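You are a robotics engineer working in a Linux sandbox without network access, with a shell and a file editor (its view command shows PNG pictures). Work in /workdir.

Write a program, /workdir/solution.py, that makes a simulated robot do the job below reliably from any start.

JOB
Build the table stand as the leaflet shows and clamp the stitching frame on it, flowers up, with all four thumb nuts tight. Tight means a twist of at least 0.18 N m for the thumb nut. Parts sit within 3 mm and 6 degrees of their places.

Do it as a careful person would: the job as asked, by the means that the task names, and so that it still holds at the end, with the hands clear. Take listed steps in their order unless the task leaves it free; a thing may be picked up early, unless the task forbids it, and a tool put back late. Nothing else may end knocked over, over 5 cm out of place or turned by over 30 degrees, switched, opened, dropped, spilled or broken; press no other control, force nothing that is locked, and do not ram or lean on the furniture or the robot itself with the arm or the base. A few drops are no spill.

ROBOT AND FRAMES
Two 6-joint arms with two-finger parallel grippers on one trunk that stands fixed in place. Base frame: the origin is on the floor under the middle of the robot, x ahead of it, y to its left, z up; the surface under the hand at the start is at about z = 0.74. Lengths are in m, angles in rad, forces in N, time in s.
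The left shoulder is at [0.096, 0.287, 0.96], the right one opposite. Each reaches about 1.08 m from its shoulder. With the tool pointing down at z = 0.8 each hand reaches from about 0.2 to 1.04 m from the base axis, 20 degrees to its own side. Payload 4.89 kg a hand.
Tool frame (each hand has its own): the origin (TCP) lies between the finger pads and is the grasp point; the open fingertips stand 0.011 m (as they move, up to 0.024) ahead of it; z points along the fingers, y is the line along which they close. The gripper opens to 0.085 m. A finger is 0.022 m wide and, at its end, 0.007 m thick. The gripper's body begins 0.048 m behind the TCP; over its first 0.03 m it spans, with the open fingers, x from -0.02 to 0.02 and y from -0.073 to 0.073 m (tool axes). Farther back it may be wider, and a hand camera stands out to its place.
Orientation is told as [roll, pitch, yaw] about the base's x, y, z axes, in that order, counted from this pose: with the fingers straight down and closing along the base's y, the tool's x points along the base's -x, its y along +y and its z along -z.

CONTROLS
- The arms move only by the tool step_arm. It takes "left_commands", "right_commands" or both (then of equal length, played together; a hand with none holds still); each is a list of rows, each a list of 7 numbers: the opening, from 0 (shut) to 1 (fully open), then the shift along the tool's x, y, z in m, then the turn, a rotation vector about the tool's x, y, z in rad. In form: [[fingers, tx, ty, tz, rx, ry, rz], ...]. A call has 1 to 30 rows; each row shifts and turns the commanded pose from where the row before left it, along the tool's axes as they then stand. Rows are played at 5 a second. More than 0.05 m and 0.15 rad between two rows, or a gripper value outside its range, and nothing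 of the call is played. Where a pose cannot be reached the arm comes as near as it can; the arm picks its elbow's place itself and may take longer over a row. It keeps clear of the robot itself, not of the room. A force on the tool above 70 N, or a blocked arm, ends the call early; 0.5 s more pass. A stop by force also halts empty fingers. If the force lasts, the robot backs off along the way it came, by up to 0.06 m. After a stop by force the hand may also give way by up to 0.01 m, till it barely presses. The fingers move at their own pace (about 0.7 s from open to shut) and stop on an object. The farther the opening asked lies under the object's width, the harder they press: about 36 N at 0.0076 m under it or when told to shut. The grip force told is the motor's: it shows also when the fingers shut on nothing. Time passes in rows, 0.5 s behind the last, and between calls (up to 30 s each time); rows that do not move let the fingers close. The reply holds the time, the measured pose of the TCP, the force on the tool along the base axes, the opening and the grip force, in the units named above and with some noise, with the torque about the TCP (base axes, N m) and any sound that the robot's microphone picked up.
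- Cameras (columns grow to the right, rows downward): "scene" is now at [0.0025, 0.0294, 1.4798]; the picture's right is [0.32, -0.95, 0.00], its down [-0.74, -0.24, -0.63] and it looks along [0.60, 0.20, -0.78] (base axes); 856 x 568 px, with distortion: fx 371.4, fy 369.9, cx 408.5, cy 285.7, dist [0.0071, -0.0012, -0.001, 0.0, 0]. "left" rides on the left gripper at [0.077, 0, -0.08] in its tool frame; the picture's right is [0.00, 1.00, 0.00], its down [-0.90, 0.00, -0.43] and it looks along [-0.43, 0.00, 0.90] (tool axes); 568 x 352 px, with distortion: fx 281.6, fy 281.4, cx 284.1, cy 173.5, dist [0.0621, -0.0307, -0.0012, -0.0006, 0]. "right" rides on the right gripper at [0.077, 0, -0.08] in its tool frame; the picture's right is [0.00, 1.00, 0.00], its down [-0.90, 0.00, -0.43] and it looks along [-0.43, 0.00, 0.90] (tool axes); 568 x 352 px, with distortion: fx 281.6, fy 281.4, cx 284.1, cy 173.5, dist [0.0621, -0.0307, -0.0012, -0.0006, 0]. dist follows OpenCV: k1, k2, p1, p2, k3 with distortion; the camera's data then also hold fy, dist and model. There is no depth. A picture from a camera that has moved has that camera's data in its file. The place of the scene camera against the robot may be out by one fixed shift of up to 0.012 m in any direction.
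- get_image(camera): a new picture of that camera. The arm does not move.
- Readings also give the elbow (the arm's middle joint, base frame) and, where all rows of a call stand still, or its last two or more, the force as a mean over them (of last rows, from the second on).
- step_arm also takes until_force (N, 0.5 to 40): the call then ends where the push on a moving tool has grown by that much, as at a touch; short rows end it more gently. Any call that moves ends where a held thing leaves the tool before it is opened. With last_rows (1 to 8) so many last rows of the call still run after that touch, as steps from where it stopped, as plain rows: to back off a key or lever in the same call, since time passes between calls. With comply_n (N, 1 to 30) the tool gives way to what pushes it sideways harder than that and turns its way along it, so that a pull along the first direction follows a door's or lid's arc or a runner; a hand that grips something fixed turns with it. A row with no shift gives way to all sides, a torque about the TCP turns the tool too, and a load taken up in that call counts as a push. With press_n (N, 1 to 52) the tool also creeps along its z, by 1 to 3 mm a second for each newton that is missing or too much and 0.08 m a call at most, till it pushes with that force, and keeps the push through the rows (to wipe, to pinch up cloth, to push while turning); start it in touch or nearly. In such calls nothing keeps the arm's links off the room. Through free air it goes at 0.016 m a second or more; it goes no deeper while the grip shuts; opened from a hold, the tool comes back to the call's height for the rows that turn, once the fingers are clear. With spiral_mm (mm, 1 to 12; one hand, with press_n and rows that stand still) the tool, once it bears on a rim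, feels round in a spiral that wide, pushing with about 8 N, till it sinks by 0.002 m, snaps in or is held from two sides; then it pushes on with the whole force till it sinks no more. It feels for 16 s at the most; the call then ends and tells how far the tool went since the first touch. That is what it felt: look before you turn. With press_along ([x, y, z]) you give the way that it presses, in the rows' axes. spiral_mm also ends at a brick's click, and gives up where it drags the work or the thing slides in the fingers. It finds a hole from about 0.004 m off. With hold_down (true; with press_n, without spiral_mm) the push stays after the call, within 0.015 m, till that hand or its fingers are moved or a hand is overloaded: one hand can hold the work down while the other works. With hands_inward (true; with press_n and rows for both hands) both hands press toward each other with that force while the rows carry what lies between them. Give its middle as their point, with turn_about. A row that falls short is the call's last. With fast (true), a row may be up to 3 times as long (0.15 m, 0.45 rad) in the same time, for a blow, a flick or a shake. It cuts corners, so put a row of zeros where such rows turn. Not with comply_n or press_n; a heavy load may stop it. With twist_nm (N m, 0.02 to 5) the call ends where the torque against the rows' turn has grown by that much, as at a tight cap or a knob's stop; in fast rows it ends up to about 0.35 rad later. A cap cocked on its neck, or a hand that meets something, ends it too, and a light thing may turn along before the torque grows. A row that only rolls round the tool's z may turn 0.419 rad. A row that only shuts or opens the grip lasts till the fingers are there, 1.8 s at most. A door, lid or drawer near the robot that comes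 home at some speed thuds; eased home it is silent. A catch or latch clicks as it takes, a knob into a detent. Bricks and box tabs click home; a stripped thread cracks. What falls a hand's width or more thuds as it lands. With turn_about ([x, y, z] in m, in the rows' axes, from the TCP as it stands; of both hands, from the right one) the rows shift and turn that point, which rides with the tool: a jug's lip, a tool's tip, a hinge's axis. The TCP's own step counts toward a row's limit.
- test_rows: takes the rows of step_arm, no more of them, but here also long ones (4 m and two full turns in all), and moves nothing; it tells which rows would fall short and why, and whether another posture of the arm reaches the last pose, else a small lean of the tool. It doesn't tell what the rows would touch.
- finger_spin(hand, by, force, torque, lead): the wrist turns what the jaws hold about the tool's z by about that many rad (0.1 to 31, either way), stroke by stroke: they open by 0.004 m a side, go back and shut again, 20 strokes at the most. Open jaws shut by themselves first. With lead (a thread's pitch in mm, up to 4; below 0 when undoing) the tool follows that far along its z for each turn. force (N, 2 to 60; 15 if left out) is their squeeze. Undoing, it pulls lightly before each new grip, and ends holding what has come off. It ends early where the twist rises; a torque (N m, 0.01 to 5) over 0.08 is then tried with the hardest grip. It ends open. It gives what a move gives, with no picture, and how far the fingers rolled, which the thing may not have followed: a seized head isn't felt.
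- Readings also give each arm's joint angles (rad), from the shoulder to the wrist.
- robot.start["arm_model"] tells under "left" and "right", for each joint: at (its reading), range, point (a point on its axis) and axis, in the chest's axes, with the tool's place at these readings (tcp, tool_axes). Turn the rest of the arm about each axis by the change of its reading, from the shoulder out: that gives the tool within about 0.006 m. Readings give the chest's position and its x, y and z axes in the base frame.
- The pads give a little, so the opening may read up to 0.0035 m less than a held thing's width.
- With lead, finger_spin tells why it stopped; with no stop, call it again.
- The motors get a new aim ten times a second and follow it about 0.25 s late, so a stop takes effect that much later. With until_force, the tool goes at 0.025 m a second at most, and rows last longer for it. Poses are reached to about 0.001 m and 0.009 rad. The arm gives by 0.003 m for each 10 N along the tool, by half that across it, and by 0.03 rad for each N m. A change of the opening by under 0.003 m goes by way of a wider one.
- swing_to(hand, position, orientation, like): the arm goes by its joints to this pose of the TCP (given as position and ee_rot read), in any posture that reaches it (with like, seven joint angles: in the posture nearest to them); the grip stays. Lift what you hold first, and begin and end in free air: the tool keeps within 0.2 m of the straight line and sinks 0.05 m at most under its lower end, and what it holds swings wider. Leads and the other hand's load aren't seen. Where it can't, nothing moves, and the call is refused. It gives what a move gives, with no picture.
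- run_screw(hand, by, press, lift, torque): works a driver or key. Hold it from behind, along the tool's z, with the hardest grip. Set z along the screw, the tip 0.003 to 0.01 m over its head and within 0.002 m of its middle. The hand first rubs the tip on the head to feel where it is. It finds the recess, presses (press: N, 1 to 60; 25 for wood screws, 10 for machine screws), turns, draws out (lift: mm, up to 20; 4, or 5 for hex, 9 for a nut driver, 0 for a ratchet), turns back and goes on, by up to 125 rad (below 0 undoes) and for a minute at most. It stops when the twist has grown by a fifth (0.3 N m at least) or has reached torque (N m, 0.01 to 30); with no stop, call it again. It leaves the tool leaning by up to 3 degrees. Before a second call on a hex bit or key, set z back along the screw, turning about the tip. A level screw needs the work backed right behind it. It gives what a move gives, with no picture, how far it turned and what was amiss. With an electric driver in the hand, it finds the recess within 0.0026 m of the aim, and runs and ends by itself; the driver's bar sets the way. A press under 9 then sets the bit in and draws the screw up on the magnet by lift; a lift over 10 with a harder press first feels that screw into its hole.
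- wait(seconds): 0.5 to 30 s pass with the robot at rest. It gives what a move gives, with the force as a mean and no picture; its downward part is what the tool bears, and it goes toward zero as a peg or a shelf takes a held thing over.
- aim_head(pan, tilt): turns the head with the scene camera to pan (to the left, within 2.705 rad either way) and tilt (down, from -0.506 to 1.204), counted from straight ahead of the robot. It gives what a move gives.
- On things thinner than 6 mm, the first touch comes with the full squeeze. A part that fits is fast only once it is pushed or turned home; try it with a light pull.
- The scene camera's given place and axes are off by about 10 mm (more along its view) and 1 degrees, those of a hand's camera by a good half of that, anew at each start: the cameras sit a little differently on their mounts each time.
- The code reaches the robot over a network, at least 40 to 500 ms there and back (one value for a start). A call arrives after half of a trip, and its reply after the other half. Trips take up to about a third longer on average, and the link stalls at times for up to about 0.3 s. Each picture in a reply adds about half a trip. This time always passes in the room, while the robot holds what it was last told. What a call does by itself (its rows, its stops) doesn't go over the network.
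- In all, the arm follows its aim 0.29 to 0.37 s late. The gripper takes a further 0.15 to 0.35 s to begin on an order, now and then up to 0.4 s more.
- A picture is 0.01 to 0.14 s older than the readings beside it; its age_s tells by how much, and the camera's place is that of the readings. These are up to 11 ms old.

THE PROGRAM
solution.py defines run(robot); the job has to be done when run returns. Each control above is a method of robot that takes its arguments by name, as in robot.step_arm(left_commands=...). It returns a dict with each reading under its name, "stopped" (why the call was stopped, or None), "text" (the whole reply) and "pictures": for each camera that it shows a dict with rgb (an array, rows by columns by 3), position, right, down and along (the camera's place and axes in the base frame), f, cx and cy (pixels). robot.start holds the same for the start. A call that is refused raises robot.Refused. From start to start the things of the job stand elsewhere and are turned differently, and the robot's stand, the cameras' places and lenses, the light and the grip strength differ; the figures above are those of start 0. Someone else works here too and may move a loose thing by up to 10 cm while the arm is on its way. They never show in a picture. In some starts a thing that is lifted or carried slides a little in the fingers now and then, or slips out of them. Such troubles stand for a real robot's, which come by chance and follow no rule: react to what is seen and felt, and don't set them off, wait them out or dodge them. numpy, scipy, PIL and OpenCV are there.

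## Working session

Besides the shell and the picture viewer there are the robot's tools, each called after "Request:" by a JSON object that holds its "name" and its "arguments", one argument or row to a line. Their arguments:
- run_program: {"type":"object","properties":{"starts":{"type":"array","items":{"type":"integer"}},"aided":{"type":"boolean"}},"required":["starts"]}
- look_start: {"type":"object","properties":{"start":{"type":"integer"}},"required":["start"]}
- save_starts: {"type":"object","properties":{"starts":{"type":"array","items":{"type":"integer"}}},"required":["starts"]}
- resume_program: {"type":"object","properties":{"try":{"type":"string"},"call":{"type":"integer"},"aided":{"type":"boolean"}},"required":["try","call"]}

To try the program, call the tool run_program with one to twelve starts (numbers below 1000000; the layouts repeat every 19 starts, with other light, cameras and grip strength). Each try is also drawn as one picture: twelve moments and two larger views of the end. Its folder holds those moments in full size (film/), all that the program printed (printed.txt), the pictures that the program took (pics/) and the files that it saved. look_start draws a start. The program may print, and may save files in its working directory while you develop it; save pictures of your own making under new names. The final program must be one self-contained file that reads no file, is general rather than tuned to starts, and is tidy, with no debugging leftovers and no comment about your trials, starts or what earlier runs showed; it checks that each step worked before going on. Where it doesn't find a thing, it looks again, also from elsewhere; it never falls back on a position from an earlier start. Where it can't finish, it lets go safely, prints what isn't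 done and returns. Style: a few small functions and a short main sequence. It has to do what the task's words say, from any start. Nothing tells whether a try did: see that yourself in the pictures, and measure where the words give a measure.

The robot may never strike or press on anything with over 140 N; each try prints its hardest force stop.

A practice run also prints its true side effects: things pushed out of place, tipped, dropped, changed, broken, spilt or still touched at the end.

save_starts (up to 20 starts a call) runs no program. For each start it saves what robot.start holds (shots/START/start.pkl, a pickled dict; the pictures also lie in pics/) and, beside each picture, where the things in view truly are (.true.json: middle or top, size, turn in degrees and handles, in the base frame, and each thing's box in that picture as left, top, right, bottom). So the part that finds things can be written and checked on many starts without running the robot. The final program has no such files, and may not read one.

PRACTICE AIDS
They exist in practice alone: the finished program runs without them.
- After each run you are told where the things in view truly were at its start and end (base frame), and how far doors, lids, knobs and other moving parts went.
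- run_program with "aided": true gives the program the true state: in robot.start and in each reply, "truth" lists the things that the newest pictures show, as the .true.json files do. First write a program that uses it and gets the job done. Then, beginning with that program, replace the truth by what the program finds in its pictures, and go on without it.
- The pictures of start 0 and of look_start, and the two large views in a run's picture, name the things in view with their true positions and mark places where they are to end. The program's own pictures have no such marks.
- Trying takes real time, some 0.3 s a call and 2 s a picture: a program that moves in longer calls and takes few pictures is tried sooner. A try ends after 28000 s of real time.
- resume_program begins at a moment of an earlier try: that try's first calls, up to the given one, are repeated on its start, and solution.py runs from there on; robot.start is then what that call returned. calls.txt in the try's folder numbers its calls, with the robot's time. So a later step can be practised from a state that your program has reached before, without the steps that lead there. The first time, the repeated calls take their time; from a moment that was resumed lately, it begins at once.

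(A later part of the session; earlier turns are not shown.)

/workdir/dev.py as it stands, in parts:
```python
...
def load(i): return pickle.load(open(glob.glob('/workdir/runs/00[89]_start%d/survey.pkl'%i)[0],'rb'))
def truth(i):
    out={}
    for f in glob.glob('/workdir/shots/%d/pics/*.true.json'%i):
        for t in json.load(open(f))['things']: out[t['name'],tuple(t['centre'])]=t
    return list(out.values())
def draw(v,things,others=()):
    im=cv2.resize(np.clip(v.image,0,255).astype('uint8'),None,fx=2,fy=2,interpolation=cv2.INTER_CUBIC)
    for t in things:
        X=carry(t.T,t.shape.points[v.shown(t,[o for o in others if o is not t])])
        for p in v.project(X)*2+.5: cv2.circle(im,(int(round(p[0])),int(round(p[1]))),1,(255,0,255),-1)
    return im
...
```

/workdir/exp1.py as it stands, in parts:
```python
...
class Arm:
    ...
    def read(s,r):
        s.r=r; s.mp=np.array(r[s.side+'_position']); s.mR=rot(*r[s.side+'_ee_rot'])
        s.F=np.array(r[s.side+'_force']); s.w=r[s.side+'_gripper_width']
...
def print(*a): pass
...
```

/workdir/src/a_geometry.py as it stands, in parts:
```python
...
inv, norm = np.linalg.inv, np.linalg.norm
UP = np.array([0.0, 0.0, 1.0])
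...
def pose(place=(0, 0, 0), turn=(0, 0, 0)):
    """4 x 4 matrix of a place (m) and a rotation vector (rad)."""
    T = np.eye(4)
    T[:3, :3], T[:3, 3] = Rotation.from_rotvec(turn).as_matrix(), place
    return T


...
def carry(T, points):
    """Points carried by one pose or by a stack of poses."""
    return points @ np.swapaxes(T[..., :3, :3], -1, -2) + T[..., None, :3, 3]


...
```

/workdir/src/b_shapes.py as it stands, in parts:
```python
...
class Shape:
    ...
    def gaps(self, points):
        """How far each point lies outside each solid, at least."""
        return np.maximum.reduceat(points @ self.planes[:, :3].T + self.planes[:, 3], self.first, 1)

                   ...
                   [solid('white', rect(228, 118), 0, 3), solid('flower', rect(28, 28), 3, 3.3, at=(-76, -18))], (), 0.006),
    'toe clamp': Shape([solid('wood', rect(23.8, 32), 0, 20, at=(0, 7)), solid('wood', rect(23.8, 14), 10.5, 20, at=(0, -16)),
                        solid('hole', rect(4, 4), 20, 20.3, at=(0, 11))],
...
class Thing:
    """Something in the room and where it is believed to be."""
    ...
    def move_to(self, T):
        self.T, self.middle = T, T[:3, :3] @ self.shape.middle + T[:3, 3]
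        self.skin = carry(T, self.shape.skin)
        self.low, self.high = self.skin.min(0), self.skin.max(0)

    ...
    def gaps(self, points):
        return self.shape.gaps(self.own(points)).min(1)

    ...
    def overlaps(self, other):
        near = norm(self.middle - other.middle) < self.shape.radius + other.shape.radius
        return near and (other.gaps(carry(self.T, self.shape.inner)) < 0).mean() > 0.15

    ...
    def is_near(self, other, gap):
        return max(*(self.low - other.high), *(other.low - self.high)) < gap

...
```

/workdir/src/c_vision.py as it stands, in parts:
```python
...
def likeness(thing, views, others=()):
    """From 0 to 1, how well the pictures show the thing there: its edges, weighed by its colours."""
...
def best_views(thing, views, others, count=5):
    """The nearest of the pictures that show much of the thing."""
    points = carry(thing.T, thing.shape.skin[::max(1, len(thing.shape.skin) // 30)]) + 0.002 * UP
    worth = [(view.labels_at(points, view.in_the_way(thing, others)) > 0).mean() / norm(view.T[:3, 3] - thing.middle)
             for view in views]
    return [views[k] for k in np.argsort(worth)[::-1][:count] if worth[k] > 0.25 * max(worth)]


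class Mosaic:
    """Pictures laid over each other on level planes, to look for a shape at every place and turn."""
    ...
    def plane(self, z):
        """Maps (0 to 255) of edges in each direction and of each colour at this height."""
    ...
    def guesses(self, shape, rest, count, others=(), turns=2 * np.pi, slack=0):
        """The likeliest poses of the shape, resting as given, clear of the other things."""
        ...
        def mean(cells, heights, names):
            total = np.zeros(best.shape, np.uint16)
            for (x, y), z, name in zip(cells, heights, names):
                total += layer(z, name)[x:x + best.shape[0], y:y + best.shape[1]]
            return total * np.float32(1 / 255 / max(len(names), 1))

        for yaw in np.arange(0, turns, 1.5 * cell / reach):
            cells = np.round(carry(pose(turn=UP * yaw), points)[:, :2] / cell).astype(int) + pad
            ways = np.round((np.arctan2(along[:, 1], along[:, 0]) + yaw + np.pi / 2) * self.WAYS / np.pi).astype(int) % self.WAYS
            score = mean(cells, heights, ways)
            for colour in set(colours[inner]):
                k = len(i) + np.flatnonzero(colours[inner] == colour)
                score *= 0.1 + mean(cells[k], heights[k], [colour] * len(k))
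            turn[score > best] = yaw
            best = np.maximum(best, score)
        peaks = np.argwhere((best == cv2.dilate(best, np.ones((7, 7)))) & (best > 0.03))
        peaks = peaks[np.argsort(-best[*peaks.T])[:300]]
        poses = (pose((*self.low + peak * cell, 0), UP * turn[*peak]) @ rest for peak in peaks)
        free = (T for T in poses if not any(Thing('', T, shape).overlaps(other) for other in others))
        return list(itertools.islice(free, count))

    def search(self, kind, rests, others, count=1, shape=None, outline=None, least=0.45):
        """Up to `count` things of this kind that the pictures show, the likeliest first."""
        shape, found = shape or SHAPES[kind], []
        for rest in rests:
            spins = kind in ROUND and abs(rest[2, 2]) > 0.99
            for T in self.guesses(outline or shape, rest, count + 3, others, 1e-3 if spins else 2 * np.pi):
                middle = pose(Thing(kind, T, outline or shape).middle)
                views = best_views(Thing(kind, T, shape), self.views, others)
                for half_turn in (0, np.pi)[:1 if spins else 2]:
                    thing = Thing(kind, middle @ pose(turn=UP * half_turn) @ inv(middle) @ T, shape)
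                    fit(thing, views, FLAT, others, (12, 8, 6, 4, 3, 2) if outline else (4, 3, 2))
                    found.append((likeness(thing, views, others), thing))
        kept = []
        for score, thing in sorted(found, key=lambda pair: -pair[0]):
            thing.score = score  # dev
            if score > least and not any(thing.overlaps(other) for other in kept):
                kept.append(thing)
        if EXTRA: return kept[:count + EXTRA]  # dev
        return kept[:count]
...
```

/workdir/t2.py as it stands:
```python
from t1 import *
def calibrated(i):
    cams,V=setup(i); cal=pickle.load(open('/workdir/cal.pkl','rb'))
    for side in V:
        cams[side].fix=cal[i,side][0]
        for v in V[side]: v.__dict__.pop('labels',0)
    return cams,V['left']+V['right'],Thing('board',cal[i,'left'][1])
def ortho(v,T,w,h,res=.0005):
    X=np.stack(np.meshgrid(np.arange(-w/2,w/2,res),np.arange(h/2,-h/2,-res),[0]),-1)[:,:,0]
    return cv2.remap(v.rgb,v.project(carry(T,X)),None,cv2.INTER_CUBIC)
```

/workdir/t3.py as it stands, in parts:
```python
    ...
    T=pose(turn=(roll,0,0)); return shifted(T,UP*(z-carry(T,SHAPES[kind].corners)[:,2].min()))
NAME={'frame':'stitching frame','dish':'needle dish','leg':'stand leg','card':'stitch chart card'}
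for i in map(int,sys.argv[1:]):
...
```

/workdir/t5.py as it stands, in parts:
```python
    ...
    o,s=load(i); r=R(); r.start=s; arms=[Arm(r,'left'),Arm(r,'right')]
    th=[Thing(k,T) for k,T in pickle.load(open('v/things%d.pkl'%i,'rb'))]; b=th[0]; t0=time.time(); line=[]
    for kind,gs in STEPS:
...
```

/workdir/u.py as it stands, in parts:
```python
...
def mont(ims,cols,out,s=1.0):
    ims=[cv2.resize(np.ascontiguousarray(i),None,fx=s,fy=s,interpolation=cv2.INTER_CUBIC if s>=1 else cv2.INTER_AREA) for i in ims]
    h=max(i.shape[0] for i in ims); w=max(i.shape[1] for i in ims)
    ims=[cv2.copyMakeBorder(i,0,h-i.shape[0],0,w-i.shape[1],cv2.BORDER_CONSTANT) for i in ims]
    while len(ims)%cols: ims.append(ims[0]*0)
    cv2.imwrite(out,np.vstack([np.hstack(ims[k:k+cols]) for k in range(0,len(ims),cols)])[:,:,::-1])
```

```bash
cd /workdir && export OMP_NUM_THREADS=1 OPENBLAS_NUM_THREADS=1; cat > t6.py <<'E'
from t2 import *
ims=[]
for i in (0,6):
    cams,V,b=calibrated(i); th=[Thing(k,T) for k,T in pickle.load(open('v/things%d.pkl'%i,'rb'))]; z=b.T[2,3]
    tr=[t for t in truth(i) if t['name']=='stitching frame'][0]; print(tr['centre'],tr['yaw'])
    plan=Mosaic(V,(.25,-.5),(1.1,.85)); oth=[t for t in th if t.kind!='frame']
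    for T in plan.guesses(SHAPES['frame'],pose(UP*z),4,oth):
        t=Thing('frame',T); vs=best_views(t,V,oth); print(pp(T),[V.index(v) for v in vs],end=' ')
        for r in ((4,3,2),(8,6,4,3,2)):
            t=Thing('frame',T); fit(t,vs,FLAT,oth,r); print(pp(t.T),round(likeness(t,vs,oth),2),end=' ')
        print()
    f=[t for t in th if t.kind=='frame']; ims.append(draw(best_views(f[0],V,oth)[0],f))
cams,V,b=calibrated(7); th=[Thing(k,T) for k,T in pickle.load(open('v/things7.pkl','rb'))]
print([(t['centre'],t['yaw']) for t in truth(7) if t['name']=='toe clamp'],[pp(t.T) for t in th if t.kind=='toe clamp'])
ims+=[draw(V[3],th,th),draw(V[11],th,th)]
mont(ims,2,'v/s.png',.6)
E
python t6.py
```

```text
[0.518, 0.57, 0.747] -87.0
[518.0, 556.0, 739.1, 0.0, 0.0, 94.7] [0, 3, 13, 6, 4] [519.2, 554.6, 739.1, 0.0, 0.0, 93.3] 0.49 [519.2, 554.5, 739.1, 0.0, 0.0, 93.3] 0.49 
[522.0, 528.0, 739.1, 0.0, 0.0, 92.4] [0, 3, 13, 6, 4] [521.0, 523.1, 739.1, 0.0, 0.0, 93.3] 0.41 [521.1, 521.1, 739.1, 0.0, 0.0, 93.3] 0.41 
[522.0, 496.0, 739.1, 0.0, 0.0, -87.3] [0, 3, 13, 6, 4] [522.4, 499.5, 739.1, 0.0, 0.0, -86.7] 0.41 [522.8, 490.9, 739.1, 0.0, 0.0, -86.7] 0.4 
[518.0, 616.0, 739.1, 0.0, 0.0, 92.4] [0, 3, 13, 6, 4] [515.8, 615.0, 739.1, 0.0, 0.0, 93.3] 0.38 [515.8, 615.0, 739.1, 0.0, 0.0, 93.3] 0.38 
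[0.486, 0.538, 0.747] -85.0
[490.0, 528.0, 738.9, 0.0, 0.0, 94.7] [0, 3, 13, 6, 4] [487.4, 528.8, 738.9, 0.0, 0.0, 95.5] 0.46 [487.3, 530.0, 738.9, 0.0, 0.0, 95.5] 0.47 
[494.0, 476.0, 738.9, 0.0, 0.0, 94.7] [0, 3, 13, 6, 4] [492.7, 473.7, 738.9, 0.0, 0.0, 95.5] 0.34 [493.1, 469.4, 738.9, 0.0, 0.0, 95.6] 0.33 
[490.0, 600.0, 738.9, 0.0, 0.0, -89.6] [0, 3, 13] [489.4, 597.8, 738.9, 0.0, 0.0, -90.1] 0.23 [480.8, 599.1, 738.9, 0.0, 0.0, -84.6] 0.37 
[554.0, 540.0, 738.9, 0.0, 0.0, -91.9] [0, 3, 13, 6, 4] [553.6, 541.1, 738.9, 0.0, 0.0, -89.6] 0.21 [553.8, 542.1, 738.9, 0.0, 0.0, -89.8] 0.2 
[([0.473, 0.014, 0.75], -95.0), ([0.408, 0.052, 0.75], -45.0), ([0.483, -0.043, 0.75], -60.0), ([0.529, -0.175, 0.75], 103.0)] [[483.2, -44.3, 738.5, 0.0, 0.0, -61.0], [472.8, 13.1, 738.5, 0.0, 0.0, -96.1], [408.3, 51.5, 738.5, 0.0, 0.0, -44.3], [622.0, 625.3, 738.5, 0.0, 0.0, 171.5]]
```

View /workdir/v/s.png

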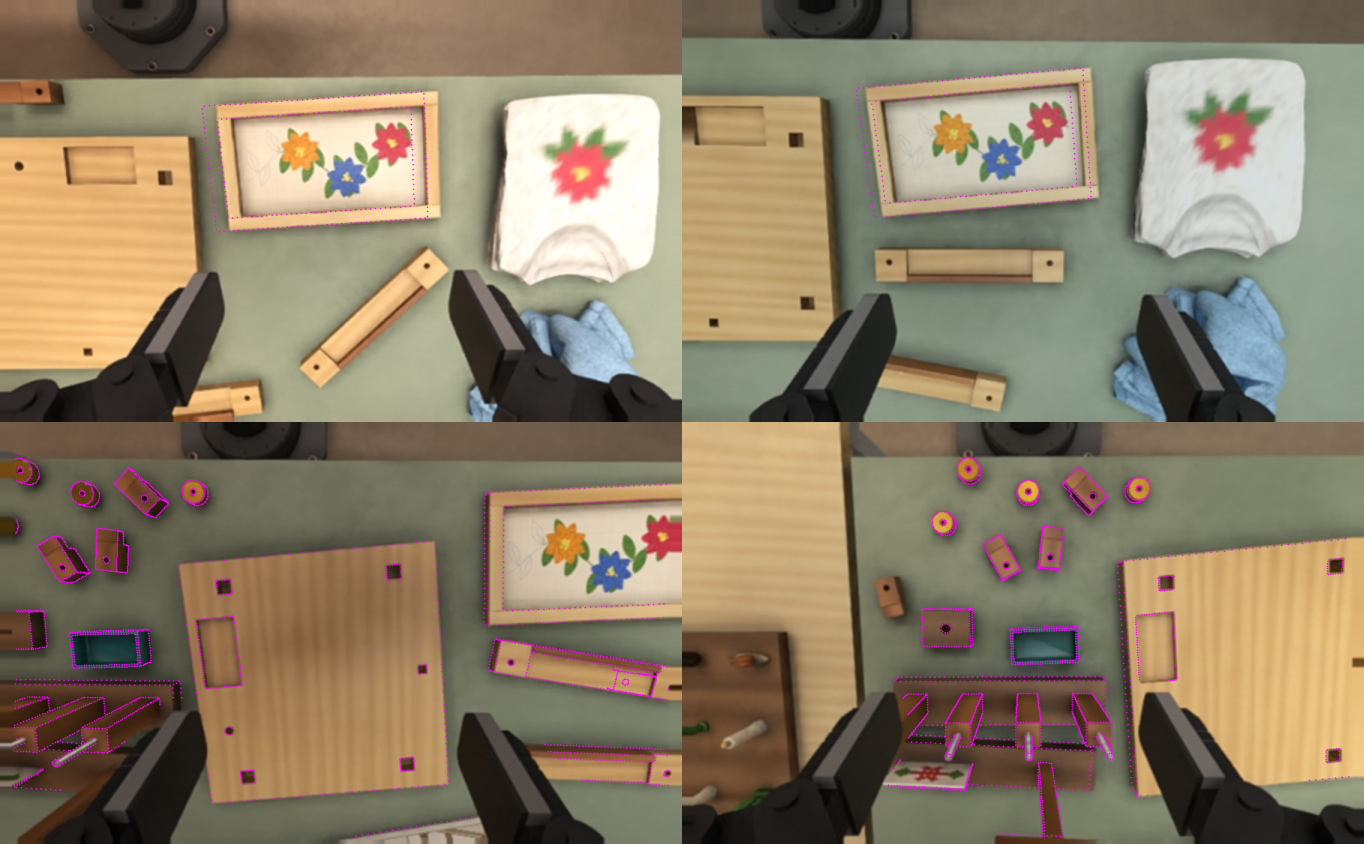

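```bash
cd /workdir && export OMP_NUM_THREADS=1 OPENBLAS_NUM_THREADS=1; cat > t6.py <<'E'
from t2 import *
cams,V,b=calibrated(7); th=[Thing(k,T) for k,T in pickle.load(open('v/things7.pkl','rb'))]; z=b.T[2,3]
oth=[t for t in th if t.kind!='toe clamp']; plan=Mosaic(V,(.25,-.5),(1.1,.85))
for T in plan.guesses(SHAPES['toe clamp'],pose(UP*z),12,oth):
    t=Thing('toe clamp',T); vs=best_views(t,V,oth); fit(t,vs,FLAT,oth,(4,3,2)); print(pp(T),pp(t.T),round(likeness(t,vs,oth),2))
t=Thing('toe clamp',pose((.529,-.175,z),UP*np.radians(103))); vs=best_views(t,V,oth); fit(t,vs,FLAT,oth,(4,3,2)); print(pp(t.T),likeness(t,vs,oth),[V.index(v) for v in vs])
p=plan.plane(0.756); print(list(plan.planes))
p=plan.planes[min(plan.planes,key=lambda k:abs(k-.756))]
c=((t.middle[:2]-plan.low)/.002).astype(int); w=np.s_[c[0]-60:c[0]+60,c[1]-40:c[1]+140]
ims=[cv2.resize(np.dstack([m[w]]*3),None,fx=3,fy=3,interpolation=0) for m in (p['wood'],np.max([p[k] for k in range(8)],0))]
mont(ims,2,'v/s.png',1)
E
python t6.py
```

```text
[472.0, 12.0, 738.5, 0.0, 0.0, -96.7] [472.8, 13.1, 738.5, 0.0, 0.0, -96.1] 0.67
[730.0, 530.0, 738.5, 0.0, 0.0, 0.0] [729.1, 529.8, 738.5, 0.0, 0.0, 5.3] 0.28
[482.0, -44.0, 738.5, 0.0, 0.0, -62.9] [483.2, -44.3, 738.5, 0.0, 0.0, -61.0] 0.67
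[624.0, 624.0, 738.5, 0.0, 0.0, 175.6] [622.0, 625.3, 738.5, 0.0, 0.0, 171.5] 0.37
[406.0, 50.0, 738.5, 0.0, 0.0, -49.4] [408.3, 51.5, 738.5, 0.0, 0.0, -44.3] 0.65
[608.0, 522.0, 738.5, 0.0, 0.0, 168.8] [606.7, 520.7, 738.5, 0.0, 0.0, 171.8] 0.35
[734.0, 630.0, 738.5, 0.0, 0.0, 0.0] [732.3, 632.9, 738.5, 0.0, 0.0, -1.5] 0.29
[528.0, -176.0, 738.5, 0.0, 0.0, 101.3] [528.7, -175.6, 738.5, 0.0, 0.0, 102.8] 0.7
[410.0, 608.0, 738.5, 0.0, 0.0, 6.8] [411.2, 594.7, 738.5, 0.0, 0.0, 3.1] 0.4
[616.0, 574.0, 738.5, 0.0, 0.0, -8.9] [614.7, 574.6, 738.5, 0.0, 0.0, -6.9] 0.33
[612.0, 548.0, 738.5, 0.0, 0.0, -8.9] [611.0, 548.4, 738.5, 0.0, 0.0, -7.4] 0.32
[618.0, 586.0, 738.5, 0.0, 0.0, -8.9] [616.5, 585.1, 738.5, 0.0, 0.0, -6.5] 0.32
[528.7, -175.6, 738.5, 0.0, 0.0, 102.8] 0.7002820066043308 [8, 11]
[np.float64(0.756), np.float64(0.75)]
```

View /workdir/v/s.png

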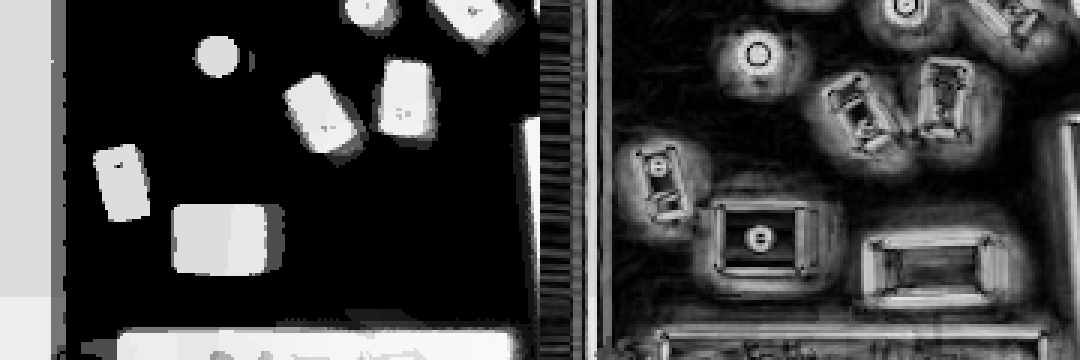

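```bash
cd /workdir && export OMP_NUM_THREADS=1 OPENBLAS_NUM_THREADS=1; cat > ed.py <<'E'
def sub(f,a,b):
    f='/workdir/src/'+f if '/' not in f else f
    s=open(f).read(); assert s.count(a)==1,(f,a,s.count(a)); open(f,'w').write(s.replace(a,b))
def cut(f,a,b,new):
    f='/workdir/src/'+f; s=open(f).read(); i=s.index(a); j=s.index(b,i) if b else len(s); open(f,'w').write(s[:i]+new+s[j:])
E
python - <<'E'
from ed import *
sub('c_vision.py',"score *= 0.1 + mean(cells[k], heights[k], [colour] * len(k))","score *= 0.1 + np.minimum(1.6 * mean(cells[k], heights[k], [colour] * len(k)), 1)")
sub('c_vision.py',"count + 3, others","2 * count + 3, others")
sub('b_shapes.py',"""        near = norm(self.middle - other.middle) < self.shape.radius + other.shape.radius
        return near and (other.gaps(carry(self.T, self.shape.inner)) < 0).mean() > 0.15""","""        return self.is_near(other, 0) and (other.gaps(carry(self.T, self.shape.inner)) < 0.0015).mean() > 0.15""")
sub('c_vision.py',"""        poses = (pose((*self.low + peak * cell, 0), UP * turn[*peak]) @ rest for peak in peaks)
        free = (T for T in poses if not any(Thing('', T, shape).overlaps(other) for other in others))
""","""        things = (Thing('', pose((*self.low + peak * cell, 0), UP * turn[*peak]) @ rest, shape) for peak in peaks)
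        free = (thing.T for thing in things if not any(thing.overlaps(other) for other in others))
""")
E
(python t3.py 0 1 2 3 4 5 6 7 8 9 > v/a.txt 2>&1 &) ; python t3.py 10 11 12 13 14 15 16 17 18 > v/b.txt 2>&1; sleep 25; cat v/a.txt v/b.txt | cut -c1-230
```

```text
0 lf 46|26 ; leg 72|27 ; pos 70|17 ; fram 80|11 ; bar 89 89|35 ; dish 69|29 ; pinc 80|29 ; hold 79|33 ; clam 75 74 72 69|41 ; nut 68 67 65 57|27 t 41
1 lf 38|19 ; leg 70|24 ; pos 59|19 ; fram 74| ; bar 88 87|34 ; dish 54|35 ; pinc 52|29 ; hold 78|29 ; clam 69 68 67 65|39 ; nut 74 64 61 59|12 t 37
2 lf 42|33 ; leg 74|26 ; pos 64|18 ; fram 79|17 ; bar 81 79|38 ; dish 63|27 ; pinc 67|24 ; hold 78|48 ; clam 75 70 68 67|47 ; nut 64 62 60 37|29 t 36
3 lf 39|29 ; leg 76|29 ; pos 68|19 ; fram 82| ; bar 87 84|46 ; dish 76|21 ; pinc 74|28 ; hold 80|44 ; clam 78 77 76 75|36 ; nut 72 71 70 67|22 t 29
4 lf 46|13 ; leg 73|18 ; pos 20|13 ; fram 79| ; bar 87 41|36[(165, 179)] ; dish 76|27 ; pinc 78|31 ; hold 78|55 ; clam 78 76 70 66|47 ; nut 71 67 65 60|33 t 31
5 lf 45|14 ; leg 78|24 ; pos 63|21 ; fram 77| ; bar 83 83|34 ; dish 78|26 ; pinc 79|30 ; hold 84|38 ; clam 76 74 72 68|38 ; nut 69 67 66 64|36 t 26
6 lf 50| ; leg 79|24 ; pos 64|19 ; fram 76|14 ; bar 88 85|36 ; dish 77|30 ; pinc 81|30 ; hold 81|47 ; clam 75 75 73 73|38 ; nut 68 67 66 60|37 t 30
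7 lf 43|18 ; leg 75|26 ; pos 60|22 ; fram 77| ; bar 89 85|42 ; dish 75|31 ; pinc 69|21 ; hold 81|40 ; clam 69 67 66 64|36 ; nut 73 65 64 62|16 t 26
8 lf 46|18 ; leg 75|26 ; pos 63|15 ; fram 73| ; bar 86 81|34 ; dish 73|19 ; pinc 74|28 ; hold 78|30 ; clam 74 73 68 68|38 ; nut 73 72 72 67|21 t 32
10 lf 47|19 ; leg 72|21 ; pos 16|10 ; fram 73| ; bar 87 39|34[(263, 62)] ; dish 65|32 ; pinc 65|26 ; hold 78|48 ; clam 73 71 67 66|43 ; nut 75 71 66 66|24 t 47
11 lf 44|41 ; leg 80|27 ; pos 69|26 ; fram 78|22 ; bar 86 84|34 ; dish 74|28 ; pinc 75|26 ; hold 84|58 ; clam 75 68 68 67|38 ; nut 67 66 66 61|32 t 34
12 lf 45|13 ; leg 75|26 ; pos 71|21 ; fram 73| ; bar 83 83|48 ; dish 72|22 ; pinc 84|35 ; hold 83|42 ; clam 75 74 74 73|42 ; nut 81 70 70 63|33 t 36
13 lf 46|25 ; leg 75|27 ; pos 73|22 ; fram 78| ; bar 86 82|35 ; dish 73|24 ; pinc 80|34 ; hold 82|51 ; clam 76 75 75 72|43 ; nut 70 68 67 57|23 t 30
14 lf 51| ; leg 75|29 ; pos 64|18 ; fram 77| ; bar 87 87|41 ; dish 78|29 ; pinc 73|30 ; hold 80|35 ; clam 74 72 72 70|39 ; nut 70 70 66 64|24 t 27
15 lf 50|27 ; leg 75|24 ; pos 59|17 ; fram 76| ; bar 78 76|42 ; dish 71|19 ; pinc 72|28 ; hold 74|36 ; clam 76 75 73 65|33 ; nut 78 74 70 67|22 t 28
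16 lf 42|24 ; leg 75|23 ; pos 72|17 ; fram 76| ; bar 84 80|37 ; dish 67|31 ; pinc 59|32 ; hold 72|41 ; clam 74 74 72 68|40 ; nut 73 68 67 63|27 t 28
17 lf 40|30 ; leg 76|25 ; pos 58|20 ; fram 77| ; bar 87 84|35 ; dish 79|28 ; pinc 82|27 ; hold 84|43 ; clam 76 76 76 74|38 ; nut 73 70 63 54|29 t 28
18 lf 59|42 ; leg 72|26 ; pos 64|20 ; fram 77| ; bar 84 79|28 ; dish 72|28 ; pinc 67|34 ; hold 76|56 ; clam 80 76 74 74|33 ; nut 70 68 60 22|19 t 28
```

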